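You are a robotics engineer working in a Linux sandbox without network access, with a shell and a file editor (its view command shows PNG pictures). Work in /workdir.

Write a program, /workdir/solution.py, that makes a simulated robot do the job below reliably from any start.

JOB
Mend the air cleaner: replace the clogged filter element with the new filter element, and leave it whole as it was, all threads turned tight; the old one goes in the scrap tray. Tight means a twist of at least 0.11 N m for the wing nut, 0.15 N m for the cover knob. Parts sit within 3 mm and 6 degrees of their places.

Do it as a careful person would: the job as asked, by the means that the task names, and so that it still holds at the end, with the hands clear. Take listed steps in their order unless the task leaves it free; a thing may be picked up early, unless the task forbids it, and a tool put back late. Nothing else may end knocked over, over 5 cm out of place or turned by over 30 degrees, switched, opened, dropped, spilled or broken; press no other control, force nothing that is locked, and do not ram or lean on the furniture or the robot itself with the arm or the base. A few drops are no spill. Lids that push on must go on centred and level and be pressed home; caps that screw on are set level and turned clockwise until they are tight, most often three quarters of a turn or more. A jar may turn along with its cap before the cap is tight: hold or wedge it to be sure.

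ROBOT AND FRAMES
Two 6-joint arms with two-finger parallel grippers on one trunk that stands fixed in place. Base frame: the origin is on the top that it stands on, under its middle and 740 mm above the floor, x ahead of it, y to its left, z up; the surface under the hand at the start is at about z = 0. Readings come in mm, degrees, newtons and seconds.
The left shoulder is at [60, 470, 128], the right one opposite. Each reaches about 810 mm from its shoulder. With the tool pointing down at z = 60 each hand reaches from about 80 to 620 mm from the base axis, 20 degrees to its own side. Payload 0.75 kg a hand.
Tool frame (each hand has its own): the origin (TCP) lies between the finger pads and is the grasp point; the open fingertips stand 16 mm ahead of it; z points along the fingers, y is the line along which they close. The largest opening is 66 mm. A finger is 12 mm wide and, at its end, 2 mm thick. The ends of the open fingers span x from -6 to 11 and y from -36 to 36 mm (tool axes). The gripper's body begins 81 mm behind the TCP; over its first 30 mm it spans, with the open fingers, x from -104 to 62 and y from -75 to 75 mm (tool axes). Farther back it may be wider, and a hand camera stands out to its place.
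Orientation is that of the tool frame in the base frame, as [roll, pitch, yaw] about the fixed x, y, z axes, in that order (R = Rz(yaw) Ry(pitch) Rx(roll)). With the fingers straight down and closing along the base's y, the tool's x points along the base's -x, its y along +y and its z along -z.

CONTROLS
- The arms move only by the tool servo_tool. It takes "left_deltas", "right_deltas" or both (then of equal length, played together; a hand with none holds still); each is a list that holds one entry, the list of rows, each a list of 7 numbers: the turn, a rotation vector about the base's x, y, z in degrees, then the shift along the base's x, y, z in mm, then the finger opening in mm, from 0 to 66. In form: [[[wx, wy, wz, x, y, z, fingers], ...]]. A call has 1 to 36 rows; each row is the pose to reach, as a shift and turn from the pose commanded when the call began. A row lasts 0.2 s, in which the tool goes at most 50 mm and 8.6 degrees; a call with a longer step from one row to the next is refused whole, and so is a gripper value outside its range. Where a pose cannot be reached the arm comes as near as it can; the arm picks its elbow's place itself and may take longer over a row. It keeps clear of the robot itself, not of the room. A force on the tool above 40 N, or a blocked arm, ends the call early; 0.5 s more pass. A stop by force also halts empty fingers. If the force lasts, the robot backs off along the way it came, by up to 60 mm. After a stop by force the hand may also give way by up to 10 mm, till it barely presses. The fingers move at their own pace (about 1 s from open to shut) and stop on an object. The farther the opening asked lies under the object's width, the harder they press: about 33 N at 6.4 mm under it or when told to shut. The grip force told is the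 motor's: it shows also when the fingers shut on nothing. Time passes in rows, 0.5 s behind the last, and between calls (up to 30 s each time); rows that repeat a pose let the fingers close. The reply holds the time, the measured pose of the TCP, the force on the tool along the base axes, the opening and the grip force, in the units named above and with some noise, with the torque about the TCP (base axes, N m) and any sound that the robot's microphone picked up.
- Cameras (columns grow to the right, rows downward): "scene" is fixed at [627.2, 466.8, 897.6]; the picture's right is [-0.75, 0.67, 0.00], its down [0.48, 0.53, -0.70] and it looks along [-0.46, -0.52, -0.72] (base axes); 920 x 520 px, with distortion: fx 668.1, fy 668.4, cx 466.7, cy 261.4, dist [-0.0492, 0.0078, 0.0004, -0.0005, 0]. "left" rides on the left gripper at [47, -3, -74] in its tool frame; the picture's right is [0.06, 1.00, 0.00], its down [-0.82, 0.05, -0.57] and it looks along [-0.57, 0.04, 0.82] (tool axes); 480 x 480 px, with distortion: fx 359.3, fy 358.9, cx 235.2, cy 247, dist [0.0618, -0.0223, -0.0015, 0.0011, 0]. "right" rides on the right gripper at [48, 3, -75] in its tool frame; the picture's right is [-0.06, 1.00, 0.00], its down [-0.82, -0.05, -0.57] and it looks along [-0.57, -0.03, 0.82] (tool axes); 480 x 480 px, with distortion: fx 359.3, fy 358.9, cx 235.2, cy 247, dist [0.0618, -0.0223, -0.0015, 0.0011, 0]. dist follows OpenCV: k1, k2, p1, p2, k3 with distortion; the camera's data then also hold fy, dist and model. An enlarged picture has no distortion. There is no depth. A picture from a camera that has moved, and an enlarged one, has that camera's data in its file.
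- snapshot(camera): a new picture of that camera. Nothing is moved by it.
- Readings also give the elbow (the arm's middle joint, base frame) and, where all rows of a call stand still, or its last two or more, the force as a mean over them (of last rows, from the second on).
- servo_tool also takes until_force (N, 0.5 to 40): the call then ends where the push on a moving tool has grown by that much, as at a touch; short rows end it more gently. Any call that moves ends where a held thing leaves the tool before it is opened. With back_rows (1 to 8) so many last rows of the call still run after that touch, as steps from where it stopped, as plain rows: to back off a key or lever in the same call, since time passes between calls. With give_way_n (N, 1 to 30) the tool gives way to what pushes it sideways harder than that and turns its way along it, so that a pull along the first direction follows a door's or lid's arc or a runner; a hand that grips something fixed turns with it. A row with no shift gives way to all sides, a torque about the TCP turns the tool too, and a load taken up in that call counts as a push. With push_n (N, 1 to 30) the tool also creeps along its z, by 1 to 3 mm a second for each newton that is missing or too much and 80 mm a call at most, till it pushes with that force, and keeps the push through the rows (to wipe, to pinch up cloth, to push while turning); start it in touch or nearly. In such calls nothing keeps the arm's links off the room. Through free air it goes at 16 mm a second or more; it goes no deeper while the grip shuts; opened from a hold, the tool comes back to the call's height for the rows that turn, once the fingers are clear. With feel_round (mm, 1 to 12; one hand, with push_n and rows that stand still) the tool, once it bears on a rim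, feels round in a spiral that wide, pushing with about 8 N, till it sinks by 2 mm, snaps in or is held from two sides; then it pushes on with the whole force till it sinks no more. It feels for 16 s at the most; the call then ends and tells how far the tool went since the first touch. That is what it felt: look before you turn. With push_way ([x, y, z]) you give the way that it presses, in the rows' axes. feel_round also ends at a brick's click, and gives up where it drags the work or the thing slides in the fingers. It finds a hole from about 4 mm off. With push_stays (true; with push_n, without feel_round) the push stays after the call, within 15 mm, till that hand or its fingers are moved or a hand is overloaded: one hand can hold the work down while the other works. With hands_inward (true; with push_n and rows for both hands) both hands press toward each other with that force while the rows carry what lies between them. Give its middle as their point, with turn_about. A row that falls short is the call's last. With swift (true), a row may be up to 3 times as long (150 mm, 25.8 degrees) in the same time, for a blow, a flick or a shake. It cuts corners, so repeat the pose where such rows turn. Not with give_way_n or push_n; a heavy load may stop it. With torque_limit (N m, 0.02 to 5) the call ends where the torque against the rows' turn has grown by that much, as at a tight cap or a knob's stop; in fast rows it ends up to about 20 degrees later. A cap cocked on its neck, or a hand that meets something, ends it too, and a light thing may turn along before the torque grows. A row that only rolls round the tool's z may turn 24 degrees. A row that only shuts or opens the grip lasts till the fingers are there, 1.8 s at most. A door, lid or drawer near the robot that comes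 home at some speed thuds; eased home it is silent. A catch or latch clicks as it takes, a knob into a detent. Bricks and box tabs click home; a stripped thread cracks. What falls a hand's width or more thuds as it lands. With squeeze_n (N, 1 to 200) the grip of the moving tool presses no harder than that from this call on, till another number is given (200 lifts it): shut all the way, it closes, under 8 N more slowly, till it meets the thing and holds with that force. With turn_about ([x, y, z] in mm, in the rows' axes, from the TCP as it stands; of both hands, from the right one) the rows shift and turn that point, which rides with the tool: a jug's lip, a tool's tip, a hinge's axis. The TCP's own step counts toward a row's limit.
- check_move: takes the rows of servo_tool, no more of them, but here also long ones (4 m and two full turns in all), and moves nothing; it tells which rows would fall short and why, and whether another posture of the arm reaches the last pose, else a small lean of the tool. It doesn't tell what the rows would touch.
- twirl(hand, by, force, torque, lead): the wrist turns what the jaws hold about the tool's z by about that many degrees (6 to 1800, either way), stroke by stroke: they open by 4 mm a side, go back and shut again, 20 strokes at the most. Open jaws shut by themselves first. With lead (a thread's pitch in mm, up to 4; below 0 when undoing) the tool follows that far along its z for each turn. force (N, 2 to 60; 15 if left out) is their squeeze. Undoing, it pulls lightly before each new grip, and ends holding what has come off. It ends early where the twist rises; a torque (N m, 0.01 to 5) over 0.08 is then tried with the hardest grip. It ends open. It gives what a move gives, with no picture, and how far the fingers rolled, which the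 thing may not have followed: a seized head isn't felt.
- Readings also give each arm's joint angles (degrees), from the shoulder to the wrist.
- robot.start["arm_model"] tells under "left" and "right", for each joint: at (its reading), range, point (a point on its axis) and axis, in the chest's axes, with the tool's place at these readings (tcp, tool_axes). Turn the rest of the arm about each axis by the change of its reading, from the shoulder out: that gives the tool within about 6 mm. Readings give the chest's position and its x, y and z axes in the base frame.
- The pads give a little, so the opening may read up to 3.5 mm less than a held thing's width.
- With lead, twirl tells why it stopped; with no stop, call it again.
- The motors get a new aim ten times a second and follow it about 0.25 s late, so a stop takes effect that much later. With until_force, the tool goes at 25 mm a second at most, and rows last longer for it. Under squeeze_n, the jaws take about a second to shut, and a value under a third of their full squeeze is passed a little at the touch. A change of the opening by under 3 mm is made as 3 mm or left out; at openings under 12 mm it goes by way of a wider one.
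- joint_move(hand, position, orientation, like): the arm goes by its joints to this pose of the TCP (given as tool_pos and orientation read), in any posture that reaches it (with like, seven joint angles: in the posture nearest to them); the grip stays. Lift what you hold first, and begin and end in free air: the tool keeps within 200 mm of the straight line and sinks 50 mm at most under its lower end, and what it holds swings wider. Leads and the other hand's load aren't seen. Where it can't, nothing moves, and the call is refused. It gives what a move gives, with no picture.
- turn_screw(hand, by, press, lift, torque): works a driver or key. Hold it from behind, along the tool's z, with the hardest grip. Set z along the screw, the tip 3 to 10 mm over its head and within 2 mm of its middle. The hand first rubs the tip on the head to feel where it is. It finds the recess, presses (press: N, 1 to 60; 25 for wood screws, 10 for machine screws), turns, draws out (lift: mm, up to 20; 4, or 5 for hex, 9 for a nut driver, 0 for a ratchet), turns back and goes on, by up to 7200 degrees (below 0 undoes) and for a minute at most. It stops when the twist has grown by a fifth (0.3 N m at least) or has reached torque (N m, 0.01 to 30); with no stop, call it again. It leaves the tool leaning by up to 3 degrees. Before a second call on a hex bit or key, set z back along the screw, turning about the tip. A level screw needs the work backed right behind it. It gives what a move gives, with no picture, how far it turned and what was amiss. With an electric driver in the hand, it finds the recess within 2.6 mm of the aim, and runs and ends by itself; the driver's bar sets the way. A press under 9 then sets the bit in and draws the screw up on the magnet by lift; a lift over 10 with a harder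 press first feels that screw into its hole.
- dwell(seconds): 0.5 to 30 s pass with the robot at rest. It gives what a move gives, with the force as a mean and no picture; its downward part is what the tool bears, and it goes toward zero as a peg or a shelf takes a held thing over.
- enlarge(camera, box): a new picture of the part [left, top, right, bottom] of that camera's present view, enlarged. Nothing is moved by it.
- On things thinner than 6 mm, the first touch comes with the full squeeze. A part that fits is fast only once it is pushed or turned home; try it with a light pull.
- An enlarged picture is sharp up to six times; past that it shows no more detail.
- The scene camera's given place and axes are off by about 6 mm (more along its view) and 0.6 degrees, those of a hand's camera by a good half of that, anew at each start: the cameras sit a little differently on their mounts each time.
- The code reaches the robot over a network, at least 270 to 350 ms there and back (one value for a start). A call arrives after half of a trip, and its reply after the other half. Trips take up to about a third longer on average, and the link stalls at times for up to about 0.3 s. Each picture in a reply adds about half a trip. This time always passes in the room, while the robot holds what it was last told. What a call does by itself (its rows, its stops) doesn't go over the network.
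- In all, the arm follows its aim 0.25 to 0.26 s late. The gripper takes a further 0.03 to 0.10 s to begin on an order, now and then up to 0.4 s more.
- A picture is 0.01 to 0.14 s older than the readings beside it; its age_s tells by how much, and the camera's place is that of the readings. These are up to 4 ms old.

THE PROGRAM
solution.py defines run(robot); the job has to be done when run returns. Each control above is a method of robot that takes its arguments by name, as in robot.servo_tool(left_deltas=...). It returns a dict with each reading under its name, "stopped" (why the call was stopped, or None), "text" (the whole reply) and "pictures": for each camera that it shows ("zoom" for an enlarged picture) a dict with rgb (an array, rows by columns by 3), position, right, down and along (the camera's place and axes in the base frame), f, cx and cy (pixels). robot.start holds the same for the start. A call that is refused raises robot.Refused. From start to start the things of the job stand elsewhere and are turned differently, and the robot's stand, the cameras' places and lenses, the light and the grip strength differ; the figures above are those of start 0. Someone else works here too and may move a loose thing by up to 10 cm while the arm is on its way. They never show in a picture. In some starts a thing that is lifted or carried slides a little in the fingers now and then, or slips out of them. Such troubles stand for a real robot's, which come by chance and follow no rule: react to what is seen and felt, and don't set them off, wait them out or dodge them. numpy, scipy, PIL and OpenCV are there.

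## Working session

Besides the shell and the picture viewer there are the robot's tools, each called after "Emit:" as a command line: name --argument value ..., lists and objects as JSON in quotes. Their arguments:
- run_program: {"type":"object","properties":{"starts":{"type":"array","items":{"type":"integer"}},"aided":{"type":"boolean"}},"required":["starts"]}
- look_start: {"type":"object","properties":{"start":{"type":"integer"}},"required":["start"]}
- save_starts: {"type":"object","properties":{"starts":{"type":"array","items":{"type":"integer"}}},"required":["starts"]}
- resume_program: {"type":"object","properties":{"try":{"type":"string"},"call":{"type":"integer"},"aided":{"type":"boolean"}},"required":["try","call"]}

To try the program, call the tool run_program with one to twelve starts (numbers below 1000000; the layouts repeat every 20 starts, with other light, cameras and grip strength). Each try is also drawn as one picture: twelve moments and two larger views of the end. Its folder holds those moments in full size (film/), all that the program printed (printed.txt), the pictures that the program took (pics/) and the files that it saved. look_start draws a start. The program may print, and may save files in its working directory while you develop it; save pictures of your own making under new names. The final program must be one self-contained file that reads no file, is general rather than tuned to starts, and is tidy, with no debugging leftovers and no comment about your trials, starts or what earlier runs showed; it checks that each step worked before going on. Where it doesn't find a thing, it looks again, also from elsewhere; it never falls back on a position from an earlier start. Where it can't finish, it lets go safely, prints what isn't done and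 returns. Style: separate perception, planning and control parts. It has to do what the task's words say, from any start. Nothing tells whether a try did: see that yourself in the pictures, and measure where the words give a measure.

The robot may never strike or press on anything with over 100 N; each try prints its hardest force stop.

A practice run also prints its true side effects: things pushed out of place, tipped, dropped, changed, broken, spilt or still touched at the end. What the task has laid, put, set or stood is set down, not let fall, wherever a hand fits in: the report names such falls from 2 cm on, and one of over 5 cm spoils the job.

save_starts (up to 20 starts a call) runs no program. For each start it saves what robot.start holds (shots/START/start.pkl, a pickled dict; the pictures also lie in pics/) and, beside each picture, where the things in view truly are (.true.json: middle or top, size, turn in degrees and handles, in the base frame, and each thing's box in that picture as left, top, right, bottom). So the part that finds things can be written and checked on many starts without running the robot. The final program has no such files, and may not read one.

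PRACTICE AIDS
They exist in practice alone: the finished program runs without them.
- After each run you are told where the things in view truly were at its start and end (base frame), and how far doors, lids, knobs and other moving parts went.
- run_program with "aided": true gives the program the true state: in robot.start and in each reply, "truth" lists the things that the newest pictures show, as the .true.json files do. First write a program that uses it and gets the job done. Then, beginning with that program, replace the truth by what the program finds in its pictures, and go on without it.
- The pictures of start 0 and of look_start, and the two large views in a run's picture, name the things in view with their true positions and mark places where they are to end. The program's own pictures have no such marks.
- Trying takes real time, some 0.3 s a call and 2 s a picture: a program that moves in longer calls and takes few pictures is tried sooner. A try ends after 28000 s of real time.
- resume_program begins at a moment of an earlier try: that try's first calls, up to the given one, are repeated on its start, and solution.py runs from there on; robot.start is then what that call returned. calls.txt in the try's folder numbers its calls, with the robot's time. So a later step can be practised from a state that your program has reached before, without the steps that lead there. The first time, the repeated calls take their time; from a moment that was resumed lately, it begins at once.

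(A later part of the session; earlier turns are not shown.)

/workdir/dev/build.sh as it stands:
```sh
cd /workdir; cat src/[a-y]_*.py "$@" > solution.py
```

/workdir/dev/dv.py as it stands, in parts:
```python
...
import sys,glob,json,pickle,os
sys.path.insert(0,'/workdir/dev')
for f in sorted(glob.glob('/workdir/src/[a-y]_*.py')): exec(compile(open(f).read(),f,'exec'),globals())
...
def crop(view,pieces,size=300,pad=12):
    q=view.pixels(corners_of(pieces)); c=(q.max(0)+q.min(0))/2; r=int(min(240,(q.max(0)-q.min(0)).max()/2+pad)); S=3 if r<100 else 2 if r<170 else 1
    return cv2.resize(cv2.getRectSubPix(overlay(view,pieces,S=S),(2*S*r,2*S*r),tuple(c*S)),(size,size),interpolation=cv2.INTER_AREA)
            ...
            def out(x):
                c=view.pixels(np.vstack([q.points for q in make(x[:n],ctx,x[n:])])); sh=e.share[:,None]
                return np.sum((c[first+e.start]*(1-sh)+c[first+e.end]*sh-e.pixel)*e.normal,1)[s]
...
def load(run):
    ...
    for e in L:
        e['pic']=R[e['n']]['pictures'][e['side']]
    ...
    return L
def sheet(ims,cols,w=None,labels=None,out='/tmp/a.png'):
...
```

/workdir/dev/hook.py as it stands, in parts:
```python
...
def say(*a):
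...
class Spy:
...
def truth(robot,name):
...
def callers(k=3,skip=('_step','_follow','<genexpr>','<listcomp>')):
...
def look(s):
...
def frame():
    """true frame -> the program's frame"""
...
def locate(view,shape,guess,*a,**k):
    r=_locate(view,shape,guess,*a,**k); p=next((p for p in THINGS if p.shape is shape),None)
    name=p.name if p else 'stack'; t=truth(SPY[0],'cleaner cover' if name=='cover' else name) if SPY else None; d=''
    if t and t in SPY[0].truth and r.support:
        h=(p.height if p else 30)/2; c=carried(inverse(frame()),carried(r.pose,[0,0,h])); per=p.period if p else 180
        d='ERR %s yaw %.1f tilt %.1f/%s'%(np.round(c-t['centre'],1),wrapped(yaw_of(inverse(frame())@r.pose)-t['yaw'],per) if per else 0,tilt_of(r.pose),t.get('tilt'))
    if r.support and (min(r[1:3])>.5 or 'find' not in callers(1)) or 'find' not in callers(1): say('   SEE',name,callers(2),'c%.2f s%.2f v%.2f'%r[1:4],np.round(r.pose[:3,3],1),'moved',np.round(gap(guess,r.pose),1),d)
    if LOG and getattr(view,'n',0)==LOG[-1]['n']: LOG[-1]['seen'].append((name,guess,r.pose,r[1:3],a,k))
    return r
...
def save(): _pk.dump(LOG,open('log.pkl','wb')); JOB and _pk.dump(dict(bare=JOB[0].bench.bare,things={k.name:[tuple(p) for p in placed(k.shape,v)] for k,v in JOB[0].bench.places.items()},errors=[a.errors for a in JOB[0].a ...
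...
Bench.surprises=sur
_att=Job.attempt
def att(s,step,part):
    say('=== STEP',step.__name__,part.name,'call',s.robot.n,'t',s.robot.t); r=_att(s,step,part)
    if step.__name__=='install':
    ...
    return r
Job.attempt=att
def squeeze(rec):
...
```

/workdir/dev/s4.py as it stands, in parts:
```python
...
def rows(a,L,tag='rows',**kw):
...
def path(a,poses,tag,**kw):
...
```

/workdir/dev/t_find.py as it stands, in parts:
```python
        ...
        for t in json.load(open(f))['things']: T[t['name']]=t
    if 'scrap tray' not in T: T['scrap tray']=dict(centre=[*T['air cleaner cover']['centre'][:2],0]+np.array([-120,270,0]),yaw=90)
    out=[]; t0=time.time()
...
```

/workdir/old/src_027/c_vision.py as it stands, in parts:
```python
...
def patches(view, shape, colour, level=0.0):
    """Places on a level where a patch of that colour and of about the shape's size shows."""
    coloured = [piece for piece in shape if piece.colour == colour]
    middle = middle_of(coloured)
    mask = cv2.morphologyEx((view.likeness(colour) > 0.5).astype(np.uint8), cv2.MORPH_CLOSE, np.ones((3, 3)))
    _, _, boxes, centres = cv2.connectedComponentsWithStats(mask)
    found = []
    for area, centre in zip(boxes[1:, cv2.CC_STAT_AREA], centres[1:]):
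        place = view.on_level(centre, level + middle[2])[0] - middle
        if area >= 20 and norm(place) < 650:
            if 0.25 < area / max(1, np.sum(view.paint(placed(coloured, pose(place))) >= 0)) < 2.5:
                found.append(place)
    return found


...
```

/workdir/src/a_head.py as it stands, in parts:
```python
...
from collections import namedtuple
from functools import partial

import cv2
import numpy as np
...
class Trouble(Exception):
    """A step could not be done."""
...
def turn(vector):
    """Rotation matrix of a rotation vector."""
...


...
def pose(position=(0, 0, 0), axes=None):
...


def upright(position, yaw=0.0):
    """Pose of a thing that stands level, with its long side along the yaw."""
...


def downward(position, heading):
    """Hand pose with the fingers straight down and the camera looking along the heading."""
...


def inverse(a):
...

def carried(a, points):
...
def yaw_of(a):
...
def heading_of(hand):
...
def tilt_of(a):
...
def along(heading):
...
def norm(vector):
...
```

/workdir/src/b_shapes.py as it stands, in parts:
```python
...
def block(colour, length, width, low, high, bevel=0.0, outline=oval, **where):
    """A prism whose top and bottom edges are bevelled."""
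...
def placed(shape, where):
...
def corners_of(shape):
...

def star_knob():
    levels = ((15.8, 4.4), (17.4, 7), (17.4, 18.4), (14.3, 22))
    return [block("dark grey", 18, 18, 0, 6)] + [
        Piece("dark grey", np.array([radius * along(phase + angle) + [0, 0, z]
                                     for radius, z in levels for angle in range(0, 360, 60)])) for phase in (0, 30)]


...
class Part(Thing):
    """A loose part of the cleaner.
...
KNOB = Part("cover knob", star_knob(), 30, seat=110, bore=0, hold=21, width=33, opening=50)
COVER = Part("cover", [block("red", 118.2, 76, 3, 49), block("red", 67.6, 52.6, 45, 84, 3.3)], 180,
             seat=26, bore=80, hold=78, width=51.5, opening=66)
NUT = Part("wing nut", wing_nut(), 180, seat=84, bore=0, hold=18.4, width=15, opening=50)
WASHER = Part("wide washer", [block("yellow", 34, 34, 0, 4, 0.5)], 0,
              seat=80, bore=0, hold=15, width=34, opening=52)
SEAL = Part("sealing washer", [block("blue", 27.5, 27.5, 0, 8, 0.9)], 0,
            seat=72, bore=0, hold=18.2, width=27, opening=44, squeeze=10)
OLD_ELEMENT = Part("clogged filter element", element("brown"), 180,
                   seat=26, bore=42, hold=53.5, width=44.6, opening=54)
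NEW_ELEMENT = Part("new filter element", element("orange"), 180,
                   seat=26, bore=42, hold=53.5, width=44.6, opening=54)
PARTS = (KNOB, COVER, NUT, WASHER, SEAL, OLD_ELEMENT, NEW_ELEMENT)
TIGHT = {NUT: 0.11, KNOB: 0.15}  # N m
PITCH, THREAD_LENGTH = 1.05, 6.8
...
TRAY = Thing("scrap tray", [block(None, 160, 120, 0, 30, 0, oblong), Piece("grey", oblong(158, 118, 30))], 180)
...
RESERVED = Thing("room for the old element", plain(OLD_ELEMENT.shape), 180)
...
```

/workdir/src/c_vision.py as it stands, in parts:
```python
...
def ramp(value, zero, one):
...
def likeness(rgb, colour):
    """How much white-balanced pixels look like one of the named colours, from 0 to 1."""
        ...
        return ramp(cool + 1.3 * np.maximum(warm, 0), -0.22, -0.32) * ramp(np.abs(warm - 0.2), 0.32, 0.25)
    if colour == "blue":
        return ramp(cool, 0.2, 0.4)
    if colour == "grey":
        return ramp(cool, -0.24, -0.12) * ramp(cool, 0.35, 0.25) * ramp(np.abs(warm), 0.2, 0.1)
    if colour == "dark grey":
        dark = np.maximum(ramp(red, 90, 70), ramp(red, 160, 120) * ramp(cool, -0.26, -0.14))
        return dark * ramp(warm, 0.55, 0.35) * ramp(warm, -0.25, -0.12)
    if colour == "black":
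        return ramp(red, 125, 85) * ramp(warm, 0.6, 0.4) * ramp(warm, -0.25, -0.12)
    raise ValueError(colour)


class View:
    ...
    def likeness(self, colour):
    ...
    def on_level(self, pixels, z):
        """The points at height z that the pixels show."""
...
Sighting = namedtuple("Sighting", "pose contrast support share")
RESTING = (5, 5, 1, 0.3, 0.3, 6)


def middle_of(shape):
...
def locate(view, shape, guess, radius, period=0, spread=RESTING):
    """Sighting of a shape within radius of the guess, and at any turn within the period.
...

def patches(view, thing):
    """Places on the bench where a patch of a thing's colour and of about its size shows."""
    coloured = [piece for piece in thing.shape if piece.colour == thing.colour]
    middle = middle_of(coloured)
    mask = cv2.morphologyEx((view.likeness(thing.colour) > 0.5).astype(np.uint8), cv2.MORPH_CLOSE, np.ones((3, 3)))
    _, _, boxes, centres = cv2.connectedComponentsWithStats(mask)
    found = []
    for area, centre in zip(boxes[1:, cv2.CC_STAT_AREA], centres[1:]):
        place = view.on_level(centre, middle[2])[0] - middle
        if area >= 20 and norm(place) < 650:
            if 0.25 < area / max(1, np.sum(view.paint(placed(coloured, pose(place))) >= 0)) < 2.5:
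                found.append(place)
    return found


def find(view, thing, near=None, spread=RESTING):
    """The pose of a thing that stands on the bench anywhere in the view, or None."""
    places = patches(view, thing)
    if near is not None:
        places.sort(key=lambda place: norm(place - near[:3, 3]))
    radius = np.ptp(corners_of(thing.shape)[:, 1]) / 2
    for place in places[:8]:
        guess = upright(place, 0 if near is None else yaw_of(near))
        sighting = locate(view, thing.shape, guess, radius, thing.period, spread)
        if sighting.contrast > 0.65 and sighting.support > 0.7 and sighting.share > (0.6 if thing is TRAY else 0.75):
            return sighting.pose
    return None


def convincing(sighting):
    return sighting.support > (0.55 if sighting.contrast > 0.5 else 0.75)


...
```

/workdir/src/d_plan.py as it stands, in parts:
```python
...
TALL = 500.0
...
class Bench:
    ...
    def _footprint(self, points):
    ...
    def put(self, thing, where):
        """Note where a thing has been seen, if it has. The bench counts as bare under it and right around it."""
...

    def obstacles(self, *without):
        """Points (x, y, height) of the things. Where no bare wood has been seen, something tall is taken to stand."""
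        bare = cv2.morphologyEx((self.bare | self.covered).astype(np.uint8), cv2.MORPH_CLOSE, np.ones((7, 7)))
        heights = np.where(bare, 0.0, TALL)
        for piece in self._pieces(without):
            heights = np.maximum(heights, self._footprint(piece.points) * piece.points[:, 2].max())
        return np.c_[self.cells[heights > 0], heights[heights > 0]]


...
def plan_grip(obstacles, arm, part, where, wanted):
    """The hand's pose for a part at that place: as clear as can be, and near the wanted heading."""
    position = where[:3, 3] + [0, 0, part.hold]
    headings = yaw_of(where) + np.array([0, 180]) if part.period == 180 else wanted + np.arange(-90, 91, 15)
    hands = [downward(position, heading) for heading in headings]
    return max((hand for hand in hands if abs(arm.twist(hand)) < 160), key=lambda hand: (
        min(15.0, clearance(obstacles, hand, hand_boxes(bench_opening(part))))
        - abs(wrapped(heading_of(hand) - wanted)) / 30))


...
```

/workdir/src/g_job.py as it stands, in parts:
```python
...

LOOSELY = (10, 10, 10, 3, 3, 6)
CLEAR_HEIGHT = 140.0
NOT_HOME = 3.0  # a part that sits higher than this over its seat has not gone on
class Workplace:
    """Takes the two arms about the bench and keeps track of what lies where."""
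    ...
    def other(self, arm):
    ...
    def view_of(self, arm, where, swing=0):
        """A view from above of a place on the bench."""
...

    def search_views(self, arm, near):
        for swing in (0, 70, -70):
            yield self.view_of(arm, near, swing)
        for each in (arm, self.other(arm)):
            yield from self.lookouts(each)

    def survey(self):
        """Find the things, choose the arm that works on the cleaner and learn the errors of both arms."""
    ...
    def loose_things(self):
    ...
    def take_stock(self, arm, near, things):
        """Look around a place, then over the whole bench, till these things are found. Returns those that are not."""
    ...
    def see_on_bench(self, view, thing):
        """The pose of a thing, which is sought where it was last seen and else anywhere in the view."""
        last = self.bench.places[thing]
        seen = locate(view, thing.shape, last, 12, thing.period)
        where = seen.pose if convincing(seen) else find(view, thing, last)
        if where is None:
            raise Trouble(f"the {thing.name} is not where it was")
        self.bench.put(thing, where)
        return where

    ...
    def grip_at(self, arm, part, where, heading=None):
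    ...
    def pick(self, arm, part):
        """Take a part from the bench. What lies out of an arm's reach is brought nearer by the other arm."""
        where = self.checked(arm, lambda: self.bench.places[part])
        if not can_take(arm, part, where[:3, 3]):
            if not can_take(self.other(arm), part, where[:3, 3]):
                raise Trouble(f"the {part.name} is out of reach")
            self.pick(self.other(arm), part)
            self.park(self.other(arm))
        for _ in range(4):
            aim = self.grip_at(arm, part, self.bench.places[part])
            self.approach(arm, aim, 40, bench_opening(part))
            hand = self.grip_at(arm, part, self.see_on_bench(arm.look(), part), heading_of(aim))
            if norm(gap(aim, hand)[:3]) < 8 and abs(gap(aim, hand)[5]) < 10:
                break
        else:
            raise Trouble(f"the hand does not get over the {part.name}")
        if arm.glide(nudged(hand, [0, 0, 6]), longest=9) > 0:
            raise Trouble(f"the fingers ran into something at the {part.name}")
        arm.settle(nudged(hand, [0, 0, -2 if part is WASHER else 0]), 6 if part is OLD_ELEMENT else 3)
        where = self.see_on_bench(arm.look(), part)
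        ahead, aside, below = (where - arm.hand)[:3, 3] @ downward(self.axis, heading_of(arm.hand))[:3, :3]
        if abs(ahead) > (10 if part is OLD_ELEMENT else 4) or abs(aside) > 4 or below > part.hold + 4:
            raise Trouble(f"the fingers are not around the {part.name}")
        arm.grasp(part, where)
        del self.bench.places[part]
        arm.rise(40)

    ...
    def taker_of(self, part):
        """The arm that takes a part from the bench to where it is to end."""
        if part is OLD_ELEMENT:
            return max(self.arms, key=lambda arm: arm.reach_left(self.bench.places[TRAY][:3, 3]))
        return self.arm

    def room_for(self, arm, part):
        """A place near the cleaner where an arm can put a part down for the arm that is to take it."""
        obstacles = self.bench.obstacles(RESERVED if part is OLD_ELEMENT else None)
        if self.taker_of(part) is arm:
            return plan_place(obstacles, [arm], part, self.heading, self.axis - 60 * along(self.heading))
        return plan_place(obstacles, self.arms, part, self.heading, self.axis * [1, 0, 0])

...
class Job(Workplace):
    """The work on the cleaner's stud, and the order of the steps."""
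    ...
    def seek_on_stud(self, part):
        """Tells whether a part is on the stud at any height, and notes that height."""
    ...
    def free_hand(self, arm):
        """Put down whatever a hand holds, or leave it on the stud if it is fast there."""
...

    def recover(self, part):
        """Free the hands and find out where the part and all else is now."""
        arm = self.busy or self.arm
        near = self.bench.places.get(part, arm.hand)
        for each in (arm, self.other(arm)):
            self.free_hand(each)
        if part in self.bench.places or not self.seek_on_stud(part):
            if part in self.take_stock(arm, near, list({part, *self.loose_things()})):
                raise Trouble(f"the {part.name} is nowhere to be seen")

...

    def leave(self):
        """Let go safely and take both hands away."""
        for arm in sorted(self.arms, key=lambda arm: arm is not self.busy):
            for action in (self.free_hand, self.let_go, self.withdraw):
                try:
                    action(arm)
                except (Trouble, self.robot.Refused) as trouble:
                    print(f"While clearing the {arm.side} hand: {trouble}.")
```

```bash
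cd /workdir; python - <<'E'
import re
def sub(f,a,b,n=1):
    s=open(f).read(); assert s.count(a)>=1,(f,a); open(f,'w').write(s.replace(a,b,n))
sub('src/b_shapes.py','''def star_knob():''','''def toppled_element():
    pieces = [block("sooty", 83, 45, -23, -18, 0.9), block("sooty", 80, 42, -18, 18), block("sooty", 83, 45, 18, 23, 0.9)]
    return placed(pieces, pose([0, 0, 22.5], turn([90, 0, 0])))


def star_knob():''')
sub('src/b_shapes.py','''PARTS = (KNOB, COVER, NUT, WASHER, SEAL, OLD_ELEMENT, NEW_ELEMENT)
''','''TOPPLED_ELEMENT = Part(OLD_ELEMENT.name, toppled_element(), 180, seat=26, bore=0, hold=47, width=45.6, opening=66)
PARTS = (KNOB, COVER, NUT, WASHER, SEAL, OLD_ELEMENT, NEW_ELEMENT, TOPPLED_ELEMENT)
SCRAP = (OLD_ELEMENT, TOPPLED_ELEMENT)  # the old element may go into the tray on its side if it has fallen over
''')
sub('src/c_vision.py','''    if colour == "black":''','''    if colour == "sooty":
        return np.maximum(likeness(rgb, "brown"), ramp(red, 90, 60))
    if colour == "black":''')
sub('src/c_vision.py','''def patches(view, thing):
    """Places on the bench where''','''def patches(view, thing, level):
    """Places on a level where''')
sub('src/c_vision.py','''view.on_level(centre, middle[2])[0] - middle''','''view.on_level(centre, level + middle[2])[0] - middle''')
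sub('src/c_vision.py','''def find(view, thing, near=None, spread=RESTING):
    """The pose of a thing that stands on the bench anywhere in the view, or None."""
    places = patches(view, thing)''','''def find(view, thing, near=None, spread=RESTING, level=0):
    """The pose of a thing that stands on the bench, or on a level above it, anywhere in the view; or None."""
    places = patches(view, thing, level)''')
sub('src/c_vision.py','''RESTING = (5, 5, 1, 0.3, 0.3, 6)
''','''RESTING = (5, 5, 1, 0.3, 0.3, 6)
LOOSELY = (10, 10, 10, 3, 3, 6)
''')
sub('src/g_job.py','''LOOSELY = (10, 10, 10, 3, 3, 6)
''','')
E
cat > dev/t_fall.py <<'E'
import sys; sys.path.insert(0,'/workdir/dev')
from dv import *
import time
NAME={COVER:'air cleaner cover'}
def true_of(e,part):
    t=e['T'].get(NAME.get(part,part.name)); return t and (carried(e['frame'],t['centre']),t.get('tilt'))
ims=[];lab=[]
for run,lo,hi,part in (('040_start2',660,700,TOPPLED_ELEMENT),('039_start206',600,625,TOPPLED_ELEMENT),('040_start5',205,230,KNOB),('040_start6',445,460,NUT),('040_start17',664,673,SEAL),('039_start211',246,290,COVER)):
    for e in load(run):
        if not lo<=e['n']<=hi or not true_of(e,part): continue
        v=view_of(e); t0=time.time(); out=[]; best=None
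        for level in range(0,120,18):
            for p in patches(v,part,level)[:8]:
                s=locate(v,part.shape,upright(p),np.ptp(corners_of(part.shape)[:,1])/2,part.period,LOOSELY)
                if s.support>.3:
                    c=carried(s.pose,[0,0,part.height/2]); out.append('L%d c%.2f s%.2f v%.2f %s t%.0f'%(level,*s[1:4],np.round(c-true_of(e,part)[0]).astype(int),tilt_of(s.pose)))
                    if best is None or s.support>best.support: best=s
        print(run,e['n'],part.name,'tilt',true_of(e,part)[1],'%.1fs'%(time.time()-t0),' | '.join(out)[:420])
        if best: ims.append(crop(v,placed(part.shape,best.pose),220)); lab.append(e['n'])
sheet(ims,6,None,lab)
E
python dev/t_fall.py
```

```text
040_start2 661 clogged filter element tilt 90 3.1s L0 c0.45 s0.38 v0.57 [ -55 -155    4] t1 | L0 c0.93 s0.96 v1.00 [ 0 -2  0] t0 | L18 c0.49 s0.33 v0.65 [ -42 -163   15] t1 | L18 c0.93 s0.97 v1.00 [ 0 -2  0] t0 | L18 c0.34 s0.34 v1.00 [-229  336   17] t0 | L36 c0.52 s0.43 v0.54 [ -29 -156   41] t2 | L36 c0.92 s0.99 v1.00 [ 1 -3  3] t2 | L36 c0.46 s0.45 v0.42 [-193  -76   36] t1 | L36 c0.34 s0.33 v1.00 [-207  311   35] t1 | L54 c0.52 s0.49 v0.49 [ -19 -152   59] t1 | 
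040_start2 664 clogged filter element tilt 90 2.1s L0 c0.93 s0.91 v1.00 [-2 -3  6] t3 | L18 c0.55 s0.32 v0.50 [ -57 -167   20] t1 | L18 c0.92 s0.89 v1.00 [-3 -3  7] t3 | L36 c0.58 s0.34 v0.41 [ -61 -162   37] t0 | L36 c0.92 s0.87 v1.00 [-4 -3  9] t4 | L54 c0.92 s0.85 v1.00 [-4 -3 10] t5 | L72 c0.60 s0.35 v0.34 [ -70 -150   75] t1 | L72 c0.92 s0.84 v1.00 [-5 -3 12] t6 | L90 c0.60 s0.31 v0.31 [ -74 -145   93] t1 | L108 c0.44 s0.38 v0.81 [-41   2 104] t2
039_start206 601 clogged filter element tilt 90 3.0s L0 c0.94 s0.93 v1.00 [-1 -1  1] t1 | L18 c0.35 s0.73 v0.46 [107  84  24] t0 | L18 c0.93 s0.95 v1.00 [-3  1  6] t3 | L36 c0.42 s0.43 v0.75 [-118   37   24] t1 | L36 c0.33 s0.30 v0.93 [-94  42  40] t1 | L36 c0.35 s0.72 v0.45 [107  84  24] t1 | L36 c0.93 s0.89 v1.00 [-3  2  9] t4 | L54 c0.35 s0.72 v0.45 [105  84  26] t3 | L54 c0.93 s0.87 v1.00 [-4  3 10] t5 | L72 c0.31 s0.71 v0.31 [78 78 71] t1 | L72 c0.93 s0.87 v1.00 [
039_start206 604 clogged filter element tilt 90 2.6s L0 c0.50 s0.57 v1.00 [-110   61   14] t2 | L0 c0.50 s0.56 v1.00 [-110   61   15] t1 | L0 c0.94 s0.92 v1.00 [ 0 -1  0] t1 | L18 c0.50 s0.56 v1.00 [-111   61   16] t1 | L18 c0.50 s0.55 v1.00 [-111   59   19] t0 | L18 c0.93 s0.97 v1.00 [-1 -1  1] t0 | L36 c0.48 s0.50 v1.00 [-110   64   21] t3 | L36 c0.93 s0.97 v1.00 [-1 -1  2] t1 | L54 c0.52 s0.44 v1.00 [-111   45   63] t3 | L54 c0.93 s0.99 v1.00 [-2 -1  4] t2 | L72 c0.
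039_start206 607 clogged filter element tilt 90 3.3s L0 c0.53 s0.51 v0.31 [124  49   3] t0 | L0 c0.44 s0.45 v1.00 [-69  53  -1] t3 | L0 c0.83 s0.65 v1.00 [2 1 6] t4 | L0 c0.44 s0.44 v1.00 [-68  53   0] t4 | L0 c0.66 s0.37 v0.47 [-156   29    0] t0 | L0 c0.41 s0.32 v0.70 [-246 -421    0] t1 | L18 c0.50 s0.55 v0.37 [125  37  17] t1 | L18 c0.87 s0.66 v1.00 [ 4  2 11] t6 | L18 c0.51 s0.36 v0.49 [-142   32   19] t0 | L18 c0.44 s0.33 v0.66 [-231 -391   18] t0 | L36 c0.87 s0.
039_start206 613 clogged filter element tilt 90 2.2s L0 c0.44 s0.36 v1.00 [-101   89    3] t1 | L0 c0.66 s0.57 v1.00 [-106   -5   -9] t4 | L0 c0.84 s0.84 v1.00 [ 0 -3  0] t1 | L0 c0.61 s0.40 v0.94 [-336  -69    0] t1 | L18 c0.44 s0.38 v1.00 [-101  104   22] t2 | L18 c0.60 s0.47 v1.00 [-109   18   14] t3 | L18 c0.83 s0.84 v1.00 [-4  8  9] t3 | L18 c0.60 s0.42 v0.71 [-329  -48   14] t2 | L18 c0.49 s0.51 v0.53 [-299 -369   21] t1 | L36 c0.44 s0.36 v1.00 [-103  116   36] t
039_start206 616 clogged filter element tilt 90 2.2s L0 c0.44 s0.39 v1.00 [-94  83   1] t1 | L0 c0.63 s0.52 v1.00 [-127   -7  -12] t7 | L0 c0.84 s0.90 v1.00 [0 3 5] t4 | L0 c0.52 s0.49 v0.51 [-300 -420   -1] t1 | L18 c0.44 s0.39 v1.00 [-85  98  22] t1 | L18 c0.54 s0.33 v1.00 [-119   19   16] t1 | L18 c0.84 s0.78 v1.00 [ 0 28 24] t5 | L18 c0.53 s0.51 v0.50 [-283 -378   18] t1 | L36 c0.45 s0.47 v1.00 [-85 109  36] t2 | L36 c0.49 s0.32 v1.00 [-114   37   34] t1 | L36 c0.7
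039_start206 619 clogged filter element tilt 90 2.8s L0 c0.37 s0.40 v1.00 [-84  67 -28] t8 | L0 c0.35 s0.61 v0.91 [117  81   2] t4 | L0 c0.52 s0.58 v1.00 [-121   26   -6] t5 | L0 c0.90 s0.95 v1.00 [-2  2  7] t2 | L18 c0.39 s0.50 v1.00 [-83  83  33] t2 | L18 c0.36 s0.66 v0.90 [114  83   8] t5 | L18 c0.49 s0.38 v0.85 [-120   42   20] t1 | L18 c0.89 s0.94 v1.00 [-2  5 11] t2 | L36 c0.39 s0.50 v1.00 [-82  83  35] t1 | L36 c0.38 s0.72 v0.87 [109  85  20] t9 | L36 c0.48 s0.3
040_start5 209 cover knob tilt 0 0.6s L36 c0.25 s0.32 v1.00 [ 92 -99 -49] t2 | L54 c0.40 s0.32 v1.00 [  0  31 -54] t0 | L72 c0.88 s0.71 v1.00 [ 0  2 -2] t2 | L90 c0.88 s0.93 v1.00 [ 0  1 -1] t0 | L108 c0.88 s0.94 v1.00 [0 1 0] t1
040_start5 212 cover knob tilt 0 0.6s L0 c0.45 s0.41 v0.53 [-534  252 -110] t0 | L18 c0.60 s0.48 v0.82 [-497  177  -92] t0 | L36 c0.63 s0.57 v0.75 [-459  163  -74] t0 | L54 c0.64 s0.52 v0.70 [-417  147  -55] t1 | L72 c0.89 s0.97 v1.00 [-1  1 -2] t1 | L72 c0.64 s0.53 v0.66 [-382  134  -38] t0 | L90 c0.89 s0.97 v1.00 [-1  1 -2] t1 | L90 c0.65 s0.53 v0.61 [-339  118  -18] t0 | L108 c0.89 s0.97 v1.00 [-1  1 -2] t1 | L108 c0.65 s0.52 v0.55 [-300  103    1] t0
040_start5 215 cover knob tilt 0 0.7s L0 c0.35 s0.36 v1.00 [ 116  -98 -107] t0 | L36 c0.32 s0.38 v1.00 [ 89 -85 -70] t0 | L54 c0.33 s0.40 v1.00 [ 75 -79 -50] t0 | L72 c0.91 s0.94 v1.00 [0 0 0] t2 | L72 c0.29 s0.41 v1.00 [ 62 -73 -31] t1 | L90 c0.91 s0.99 v1.00 [0 0 0] t2 | L108 c0.91 s0.99 v1.00 [0 0 0] t1
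040_start6 446 wing nut tilt 4 2.2s L18 c0.30 s0.33 v0.61 [-60 -82 -75] t0 | L90 c0.54 s0.34 v0.59 [153 -43  -1] t0
040_start6 449 wing nut tilt 4 4.2s L0 c0.44 s0.51 v1.00 [ 48  10 -91] t0 | L18 c0.48 s0.48 v1.00 [ 38   8 -73] t1 | L36 c0.52 s0.54 v1.00 [ 28   6 -54] t1 | L54 c0.59 s0.58 v1.00 [ 16   4 -32] t2 | L54 c0.38 s0.65 v1.00 [300 201 -36] t0 | L72 c0.62 s0.75 v1.00 [  8   3 -17] t2 | L72 c0.36 s0.50 v1.00 [270 181 -20] t0 | L90 c0.63 s0.72 v1.00 [ 0  1 -2] t3 | L108 c0.60 s0.67 v1.00 [-5  0  7] t0 | L108 c0.37 s0.30 v1.00 [187 150  16] t0
040_start6 452 wing nut tilt 4 1.8s L0 c0.47 s0.49 v0.54 [-15 152 -93] t1 | L18 c0.62 s0.33 v0.34 [-11 154 -74] t1 | L36 c0.61 s0.44 v0.32 [ -5 150 -55] t1 | L54 c0.48 s0.44 v0.48 [  3 140 -38] t0 | L72 c0.55 s0.43 v0.45 [  9 136 -19] t0 | L90 c0.61 s0.52 v0.43 [ 15 132   0] t0 | L108 c0.62 s0.60 v0.41 [ 22 127  17] t0
040_start17 666 sealing washer tilt 0 0.1s L0 c0.87 s1.00 v1.00 [ 2  1 -6] t0 | L18 c0.87 s1.00 v1.00 [ 1  1 -4] t0 | L36 c0.85 s0.98 v1.00 [ 0  1 -1] t0 | L54 c0.85 s1.00 v1.00 [-1  1  0] t1 | L72 c0.60 s0.35 v0.69 [-27   4  66] t1
040_start17 669 sealing washer tilt 0 0.1s L0 c0.86 s1.00 v1.00 [ 3  2 -6] t0 | L18 c0.86 s1.00 v1.00 [ 2  1 -4] t0 | L36 c0.85 s1.00 v1.00 [ 1  1 -2] t1 | L54 c0.83 s1.00 v1.00 [0 1 0] t2
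040_start17 672 sealing washer tilt 0 0.1s L0 c0.75 s0.85 v1.00 [-1  0 -1] t0 | L18 c0.74 s0.84 v1.00 [0 1 2] t0 | L36 c0.72 s0.80 v1.00 [1 2 5] t1
039_start211 252 cover tilt 12 4.2s L0 c0.55 s0.37 v0.91 [  7  39 -38] t4 | L18 c0.84 s0.58 v0.70 [ 2  4 -6] t13 | L36 c0.98 s0.99 v0.67 [-1 -1  1] t11 | L54 c0.90 s0.52 v0.66 [ 0 -4  6] t2 | L72 c0.89 s0.44 v0.59 [ -2 -10  14] t1 | L90 c0.95 s0.68 v0.66 [ 1 -3  5] t4 | L108 c0.95 s0.66 v0.65 [ 1 -4  5] t3
039_start211 255 cover tilt 12 4.1s L18 c0.57 s0.33 v0.80 [ 10  -3 -11] t6 | L36 c0.94 s0.74 v0.67 [-1  0  1] t10 | L54 c0.88 s0.39 v0.55 [ -8 -10  15] t5 | L72 c0.87 s0.47 v0.49 [-12 -17  22] t6 | L90 c0.68 s0.44 v0.15 [-39 -26  56] t3 | L108 c0.67 s0.38 v0.06 [-48 -28  68] t0
039_start211 258 cover tilt 12 1.4s L0 c0.73 s0.38 v0.77 [  7   4 -29] t3 | L18 c0.83 s0.48 v0.75 [ 6 -6  1] t1 | L36 c0.96 s0.91 v0.70 [-1 -7  8] t7 | L54 c0.96 s0.91 v0.70 [-1 -8  9] t7 | L72 c0.96 s0.92 v0.70 [-1 -8 10] t7 | L90 c0.92 s0.67 v0.69 [ -4 -13  23] t5 | L108 c0.81 s0.36 v0.66 [-10 -23  52] t5
039_start211 261 cover tilt 12 1.2s L0 c0.97 s1.00 v1.00 [ 2 -3  3] t12 | L18 c0.97 s0.99 v1.00 [ 2 -3  4] t12 | L36 c0.97 s1.00 v1.00 [ 3 -3  4] t12 | L54 c0.97 s1.00 v1.00 [ 3 -3  4] t13 | L72 c0.97 s0.99 v1.00 [ 3 -4  5] t13
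039_start211 264 cover tilt 12 1.8s L18 c0.71 s0.53 v0.89 [  7  -3 -10] t7 | L36 c0.97 s1.00 v0.70 [-1  0  1] t12 | L54 c0.97 s1.00 v0.71 [-1  0  2] t12 | L72 c0.97 s1.00 v0.70 [-1  0  1] t12 | L90 c0.91 s0.35 v0.43 [-33  -8  60] t11 | L108 c0.83 s0.34 v0.31 [-49  -9  81] t1
039_start211 267 cover tilt 12 0.0s 
039_start211 270 cover tilt 12 0.6s L0 c0.66 s0.55 v1.00 [  8  66 -34] t7 | L18 c0.94 s0.99 v1.00 [ -3 -10   8] t9 | L36 c0.94 s0.99 v1.00 [ -3 -11   9] t10 | L54 c0.94 s0.99 v1.00 [ -3 -13  10] t10 | L72 c0.94 s0.99 v1.00 [ -3 -14  11] t10 | L90 c0.71 s0.38 v1.00 [-14 -83  49] t6 | L108 c0.58 s0.30 v1.00 [ -19 -119   70] t5
039_start211 273 cover tilt 12 0.6s L0 c0.70 s0.58 v1.00 [ -7  20 -21] t2 | L18 c0.92 s0.98 v1.00 [  3 -10   8] t10 | L36 c0.92 s0.97 v1.00 [  3 -11   9] t10 | L54 c0.93 s1.00 v1.00 [  3 -12  10] t10 | L72 c0.93 s1.00 v1.00 [  3 -13  10] t10 | L90 c0.93 s0.99 v1.00 [  4 -15  12] t10
039_start211 276 cover tilt 12 0.9s L0 c0.56 s0.51 v1.00 [ -8  36 -37] t5 | L18 c0.91 s0.76 v0.79 [-1 -3  1] t2 | L36 c0.93 s0.76 v0.80 [-1 -4  4] t2 | L54 c0.94 s0.74 v0.79 [ 0 -6  9] t2 | L72 c0.97 s1.00 v0.81 [ 2 -4  7] t11 | L90 c0.95 s0.79 v0.81 [ 3 -9 13] t10 | L108 c0.71 s0.34 v0.66 [  3 -34  74] t1
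039_start211 279 cover tilt 12 0.8s L0 c0.63 s0.47 v1.00 [ 15  36 -31] t4 | L18 c0.95 s0.99 v1.00 [-3 -6  8] t11 | L36 c0.95 s0.99 v1.00 [-3 -6  8] t11 | L54 c0.95 s0.99 v1.00 [-3 -6  8] t11 | L72 c0.95 s0.99 v1.00 [-3 -6  8] t10 | L90 c0.78 s0.47 v1.00 [-18 -40  43] t3 | L108 c0.73 s0.46 v0.80 [-16 -56  58] t8
039_start211 283 cover tilt 12 0.0s 
039_start211 286 cover tilt 12 0.6s L0 c0.60 s0.44 v1.00 [  5 -91 -34] t3 | L18 c0.94 s1.00 v1.00 [-1 13 16] t11 | L36 c0.94 s1.00 v1.00 [-1 14 17] t10 | L54 c0.94 s1.00 v1.00 [-1 16 18] t10 | L72 c0.94 s1.00 v1.00 [-1 18 19] t10 | L90 c0.94 s1.00 v1.00 [-2 19 20] t10 | L108 c0.62 s0.33 v1.00 [ -1 115  66] t8
039_start211 289 cover tilt 12 0.6s L0 c0.68 s0.53 v1.00 [-20 -81 -31] t7 | L18 c0.92 s0.98 v1.00 [ 4  8 12] t11 | L36 c0.93 s1.00 v1.00 [ 5 12 15] t11 | L54 c0.93 s1.00 v1.00 [ 6 15 16] t11 | L72 c0.93 s0.99 v1.00 [ 7 17 17] t11 | L90 c0.92 s0.94 v1.00 [ 8 19 19] t10 | L108 c0.63 s0.34 v1.00 [ 35 114  67] t1
```

View /tmp/a.png

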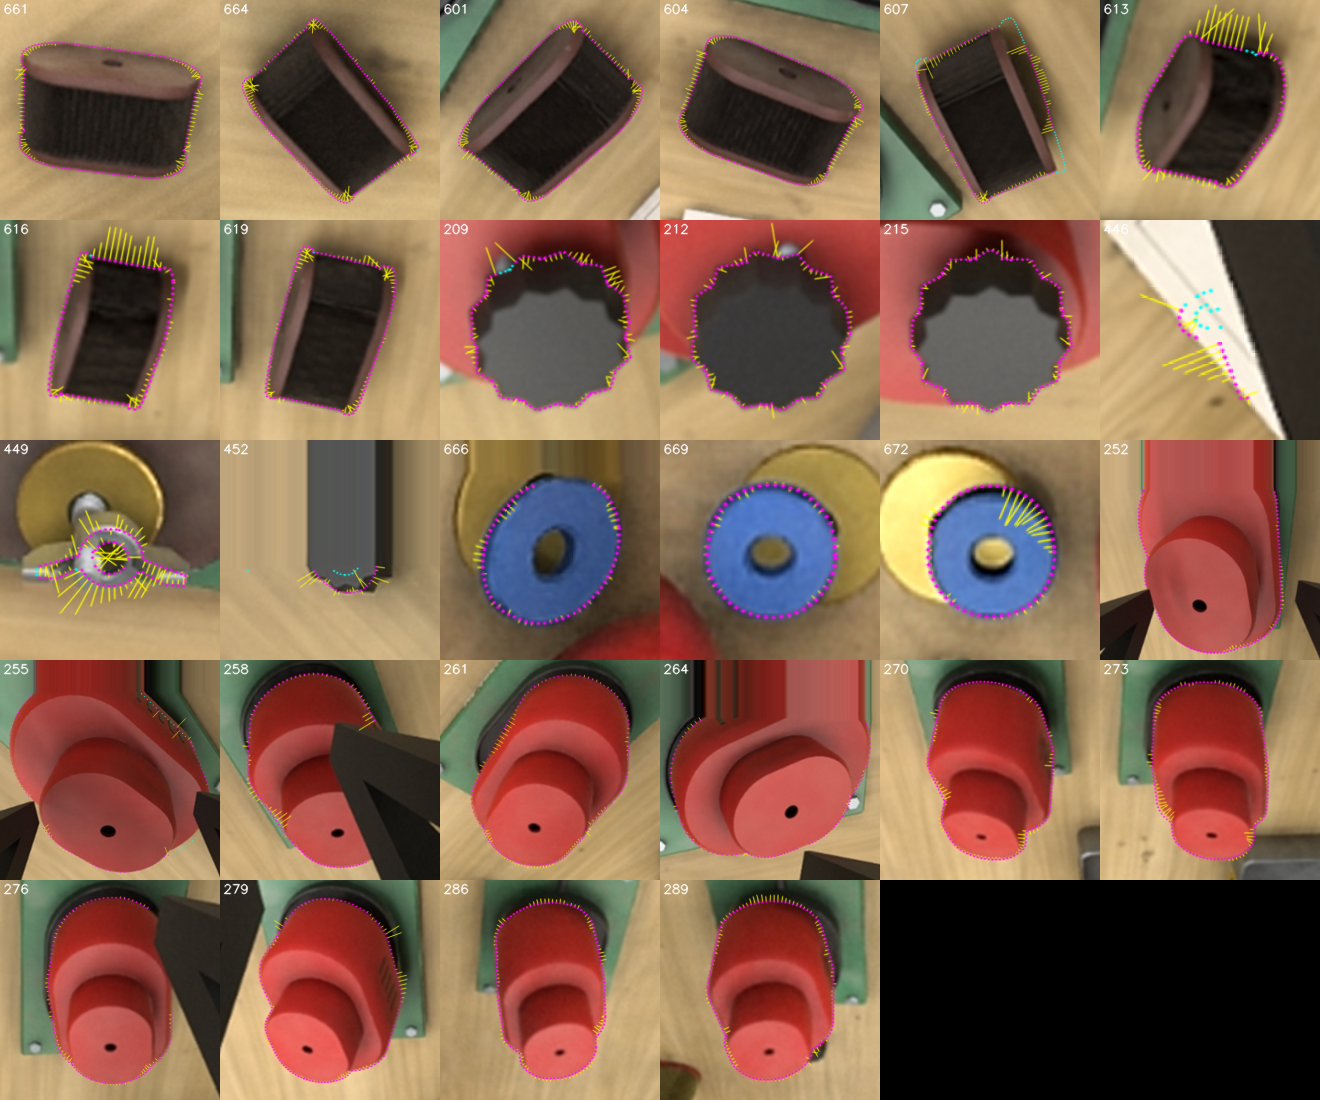

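```bash
cd /workdir; cat > dev/sub.py <<'E'
def sub(f,a,b,n=1):
    f='/workdir/src/'+f; s=open(f).read(); assert s.count(a)>=1,(f,a); open(f,'w').write(s.replace(a,b,n))
E
python - <<'E'
import sys; sys.path.insert(0,'dev')
from sub import sub
s=open('src/c_vision.py').read()
a=s.index('def find(view'); b=s.index('def convincing')
s=s[:a]+'''def candidates(view, thing, near, spread, level=0):
    """Good sightings of a thing on a level anywhere in the view, the nearest first."""
    places = patches(view, thing, level)
    if near is not None:
        places.sort(key=lambda place: norm(place - near[:3, 3]))
    radius = np.ptp(corners_of(thing.shape)[:, 1]) / 2
    for place in places[:8]:
        guess = upright(place, 0 if near is None else yaw_of(near))
        sighting = locate(view, thing.shape, guess, radius, thing.period, spread)
        if sighting.contrast > 0.65 and sighting.support > 0.7 and sighting.share > (0.6 if thing is TRAY else 0.75):
            yield sighting


def find(view, thing, near=None, spread=RESTING):
    """The pose of a thing that stands on the bench anywhere in the view, or None."""
    return next((sighting.pose for sighting in candidates(view, thing, near, spread)), None)


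def find_fallen(view, part, near):
    """Poses for a part that may lean or lie on top of something, the best first."""
    seen = [sighting for level in range(0, 120, 18) for sighting in candidates(view, part, near, LOOSELY, level)]
    return [sighting.pose for sighting in sorted(seen, key=lambda sighting: -sighting.support)]


def lies_flat(where):
    return where[2, 3] < 8 and tilt_of(where) < 4


'''+s[b:]
open('src/c_vision.py','w').write(s)

sub('d_plan.py','''    def obstacles(self, *without):
        """Points (x, y, height) of the things. Where no bare wood has been seen, something tall is taken to stand."""
        bare = cv2.morphologyEx((self.bare | self.covered).astype(np.uint8), cv2.MORPH_CLOSE, np.ones((7, 7)))
        heights = np.where(bare, 0.0, TALL)
''','''    def _charted(self):
        return cv2.morphologyEx((self.bare | self.covered).astype(np.uint8), cv2.MORPH_CLOSE, np.ones((7, 7))) > 0

    def bears(self, where):
        """Tells whether a place lies over a part of the bench that is on the map."""
        return where[2, 3] > -10 and np.any(self._charted() & self._footprint(where[None, :3, 3]))

    def obstacles(self, *without):
        """Points (x, y, height) of the things. Where no bare wood has been seen, something tall is taken to stand."""
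        heights = np.where(self._charted(), 0.0, TALL)
''')
sub('d_plan.py','''    position = where[:3, 3] + [0, 0, part.hold]
    headings = yaw_of(where) + np.array([0, 180]) if part.period == 180 else wanted + np.arange(-90, 91, 15)
    hands = [downward(position, heading) for heading in headings]
''','''    foot = where @ upright([0, 0, 0], -yaw_of(where)) if part.bulky and tilt_of(where) > 4 else pose(where[:3, 3])
    headings = yaw_of(where) + np.array([0, 180]) if part.period == 180 else wanted + np.arange(-90, 91, 15)
    hands = [foot @ downward([0, 0, part.hold], heading) for heading in headings]
''')
sub('g_job.py','''        seen = locate(view, thing.shape, last, 12, thing.period)
''','''        seen = locate(view, thing.shape, last, 12, thing.period, RESTING if lies_flat(last) else LOOSELY)
''')
sub('g_job.py','''6 if part is OLD_ELEMENT else 3)
        where = self.see_on_bench(arm.look(), part)
        ahead, aside, below = (where - arm.hand)[:3, 3] @ downward(self.axis, heading_of(arm.hand))[:3, :3]
        if abs(ahead) > (10 if part is OLD_ELEMENT else 4) or abs(aside) > 4 or below > part.hold + 4:
''','''6 if part in SCRAP else 3)
        where = self.see_on_bench(arm.look(), part)
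        hand = self.grip_at(arm, part, where, heading_of(hand))
        ahead, aside, below = (hand - arm.hand)[:3, 3] @ arm.hand[:3, :3]
        if abs(ahead) > (10 if part in SCRAP else 4) or abs(aside) > 4 or below > 4:
''')
sub('g_job.py','''        if part is OLD_ELEMENT:
            return max(''','''        if part in SCRAP:
            return max(''')
sub('g_job.py','''RESERVED if part is OLD_ELEMENT else None''','''RESERVED if part in SCRAP else None''')
s=open('src/g_job.py').read()
a=s.index('    def recover(self, part)'); b=s.index('    def leave(self)')
s=s[:a]+'''    def seek_fallen(self, part, near):
        """Find a part that has come to rest askew, on its side or on top of something. Returns it as it lies."""
        self.bench.places.pop(part, None)
        for view in chain([self.view_of(self.arm, self.cleaner)], self.search_views(self.arm, near)):
            for form in SCRAP if part in SCRAP else [part]:
                for where in filter(self.bench.bears, find_fallen(view, form, near)):
                    self.bench.put(form, where)
                    self.to_do = [(verb, step, form if each is part else each) for verb, step, each in self.to_do]
                    return form
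        raise Trouble(f"the {part.name} is nowhere to be seen")

    def recover(self, part):
        """Free the hands, find out where the part and all else is now, and put it on the bench if it lies awry."""
        arm = self.busy or self.arm
        near = self.bench.places.get(part, arm.hand)
        for each in (arm, self.other(arm)):
            self.free_hand(each)
        if part in self.bench.places or not self.seek_on_stud(part):
            if part in self.take_stock(arm, near, list({part, *self.loose_things()})):
                self.pick(self.arm, self.seek_fallen(part, near))
                self.free_hand(self.arm)

    def do_next_step(self, tries=8):
        for self.setbacks in range(tries):
            try:
                if self.setbacks:
                    self.recover(self.to_do[0][2])
                _, step, part = self.to_do[0]
                step(part)
                del self.to_do[0]
                return
            except Trouble:
                if self.setbacks == tries - 1:
                    raise

    def mend(self):
        self.survey()
        self.bench.places[RESERVED] = self.room_for(self.arm, OLD_ELEMENT)
        while self.to_do:
            self.do_next_step()

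'''+s[b:]
open('src/g_job.py','w').write(s)
sub('a_head.py','from functools import partial\n','from functools import partial\nfrom itertools import chain\n')
s=open('dev/hook.py').read()
s=s.replace('''_att=Job.attempt
def att(s,step,part):
    say('=== STEP',step.__name__,part.name,'call',s.robot.n,'t',s.robot.t); r=_att(s,step,part)''','''_att=Job.do_next_step
def att(s):
    _,step,part=s.to_do[0]; say('=== STEP',step.__name__,part.name,'call',s.robot.n,'t',s.robot.t); r=_att(s)''').replace('Job.attempt=att','Job.do_next_step=att')
s=s.replace("if r.support and (min(r[1:3])>.5 or 'find' not in callers(1)) or 'find' not in callers(1):","if r.support and min(r[1:3])>.6 or 'candidates' not in callers(1):")
open('dev/hook.py','w').write(s)
E
grep -n "chain" src/*.py | grep -v "self.chain" | head; sed -n 1,20p dev/t_marg.py
```

```text
src/a_head.py:7:from itertools import chain
src/g_job.py:548:        for view in chain([self.view_of(self.arm, self.cleaner)], self.search_views(self.arm, near)):
from dv import *
from collections import defaultdict
D=defaultdict(list)
for d in sorted(glob.glob('/workdir/runs/03[5-9]_start*')+glob.glob('/workdir/runs/04*_start*')):
    if not os.path.exists(d+'/log.pkl'): continue
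    for e in pickle.load(open(d+'/log.pkl','rb')):
        by=e['by'].split('<')[0]
        if by in('view_from',) and 'calibrate' not in e['by']: continue
        if e['seen']:
            name,g,P,(c,s),a,k=e['seen'][-1] if by=='see_held' else e['seen'][0]
            if c>.3: D[name,by].append((c,s,os.path.basename(d),e['n']))
for k,v in sorted(D.items()):
    A=np.array([x[:2] for x in v]); i,j=A.argmin(0)
    print('%-24s %-12s n%4d c'%(*k,len(v)),np.percentile(A[:,0],[0,5,50]),v[i][2:],' s',np.percentile(A[:,1],[0,5,50]),v[j][2:])
```

```bash
cd /workdir; python - <<'E'
import sys; sys.path.insert(0,'dev')
from sub import sub
sub('a_head.py','from itertools import chain\n','')
sub('g_job.py','chain([self.view_of(self.arm, self.cleaner)], self.search_views(self.arm, near))','self.search_views(self.arm, self.cleaner, near)')
sub('g_job.py','''    def search_views(self, arm, near):
        for swing in (0, 70, -70):
            yield self.view_of(arm, near, swing)
''','''    def search_views(self, arm, *places):
        for where in places:
            for swing in (0, 70, -70):
                yield self.view_of(arm, where, swing)
''')
E
cat > dev/slip.py <<'E'


# ---- dev: let a held part fall in a chosen call ----
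DROP=[]   # [row or (dx,dy)] : the next servo call opens the fingers there and reports the loss
def _spy_get(s,name,_g=Spy.__getattr__):
    f=_g(s,name)
    if name!='servo_tool': return f
    def g(**kw):
        key=[k for k in kw if k.endswith('_deltas')][0]; rows=kw[key][0]
        if not DROP or len(rows)<3: return f(**kw)
        row=DROP.pop(); w=s.last.get(key[:-6]+'width') or 40; how=row
        if isinstance(row,tuple):
            r=list(rows[0]); r[3]+=row[0]; r[4]+=row[1]; rows=[list(rows[0])]+[list(r) for _ in range(6)]; row=4
        else: row=min(row,len(rows)-1); rows=[list(r) for r in rows[:row+3]]
        for r in rows[row:]: r[6]=min(66.,w+12)
        r=dict(f(**{key:[rows]})); r['stopped']='the held thing left the tool'; say('!!! DROPPED',how); return r
    return g
Spy.__getattr__=_spy_get
def seed(robot): return int(abs(sum(robot.start['right_tool_pos'])+robot.start['pictures']['scene']['position'][0]*7)*10)
E
cat > dev/m_slip.py <<'E'
WHICH={}
_sd=Workplace.set_down
def sd(s,arm,where):
    if arm.part in WHICH: DROP[:]=[WHICH.pop(arm.part)]
    return _sd(s,arm,where)
Workplace.set_down=sd
_rec=Job.recover
def rec(s,part):
    try: return _rec(s,part)
    finally:
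        t=truth(s.robot,'cleaner cover' if part is COVER else part.name); say('!!! RECOVERED?',part.name,part in s.bench.places,'true',np.round(carried(inverse(s.cleaner)@frame(),t['centre'])),t.get('tilt'))
Job.recover=rec
_sf=Job.seek_fallen
def sf(s,part,near):
    t=truth(s.robot,'cleaner cover' if part is COVER else part.name); say('!!! FALLEN',part.name,'true',np.round(carried(inverse(s.cleaner)@frame(),t['centre'])),t.get('tilt'))
    f=_sf(s,part,near); w=s.bench.places[f]; say('!!! FOUND',f is TOPPLED_ELEMENT,np.round(carried(inverse(s.cleaner)@w,[0,0,f.height/2])),round(tilt_of(w))); return f
Job.seek_fallen=sf
def run(robot):
    robot=Spy(robot); rng=np.random.default_rng(seed(robot)+SALT)
    for part,p in ODDS:
        a,d,k=rng.uniform(0,360),rng.uniform(6,34),rng.uniform()
        if rng.uniform()<p: WHICH[part]=2 if k<.25 and part is not COVER else tuple(np.round((d*(.6 if part is COVER else 1)*along(a))[:2]).tolist())
    try:
        j=Job(robot); j.to_do=[t for t in j.to_do if t[0]!='fit']; Job.do_next_step.__defaults__=None; _att.__defaults__=(4,)
        try: j.mend(); say('DONE',robot.t)
        except (Trouble,robot.Refused) as t: say('FAILED',t)
        j.leave()
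    finally: save()
SALT=0; ODDS=((COVER,1),(WASHER,1),(SEAL,1),(OLD_ELEMENT,1))
E
cat > dev/fl.sh <<'E'
# fl.sh RUN : drops and recoveries
for d in /workdir/runs/$1_start*; do echo "== $(basename $d)"; awk '/^[0-9]+ t/{n=$1} /^!!! [TDFR]|^DONE|^FAILED|40 N|force/{print n, $0}' $d/dev.txt | grep -v "left the fingers" | sed -E 's/<(do_next_step|att|mend|rec)\b//g; s/!!! (TROUBLE )?//' | cut -c1-${2:-130} | head -n 30; done
E
sh dev/build.sh dev/hook.py dev/slip.py dev/m_slip.py; python -c "exec(open('solution.py').read())" ; rm -f dev.txt
```

```text
(no output)
```

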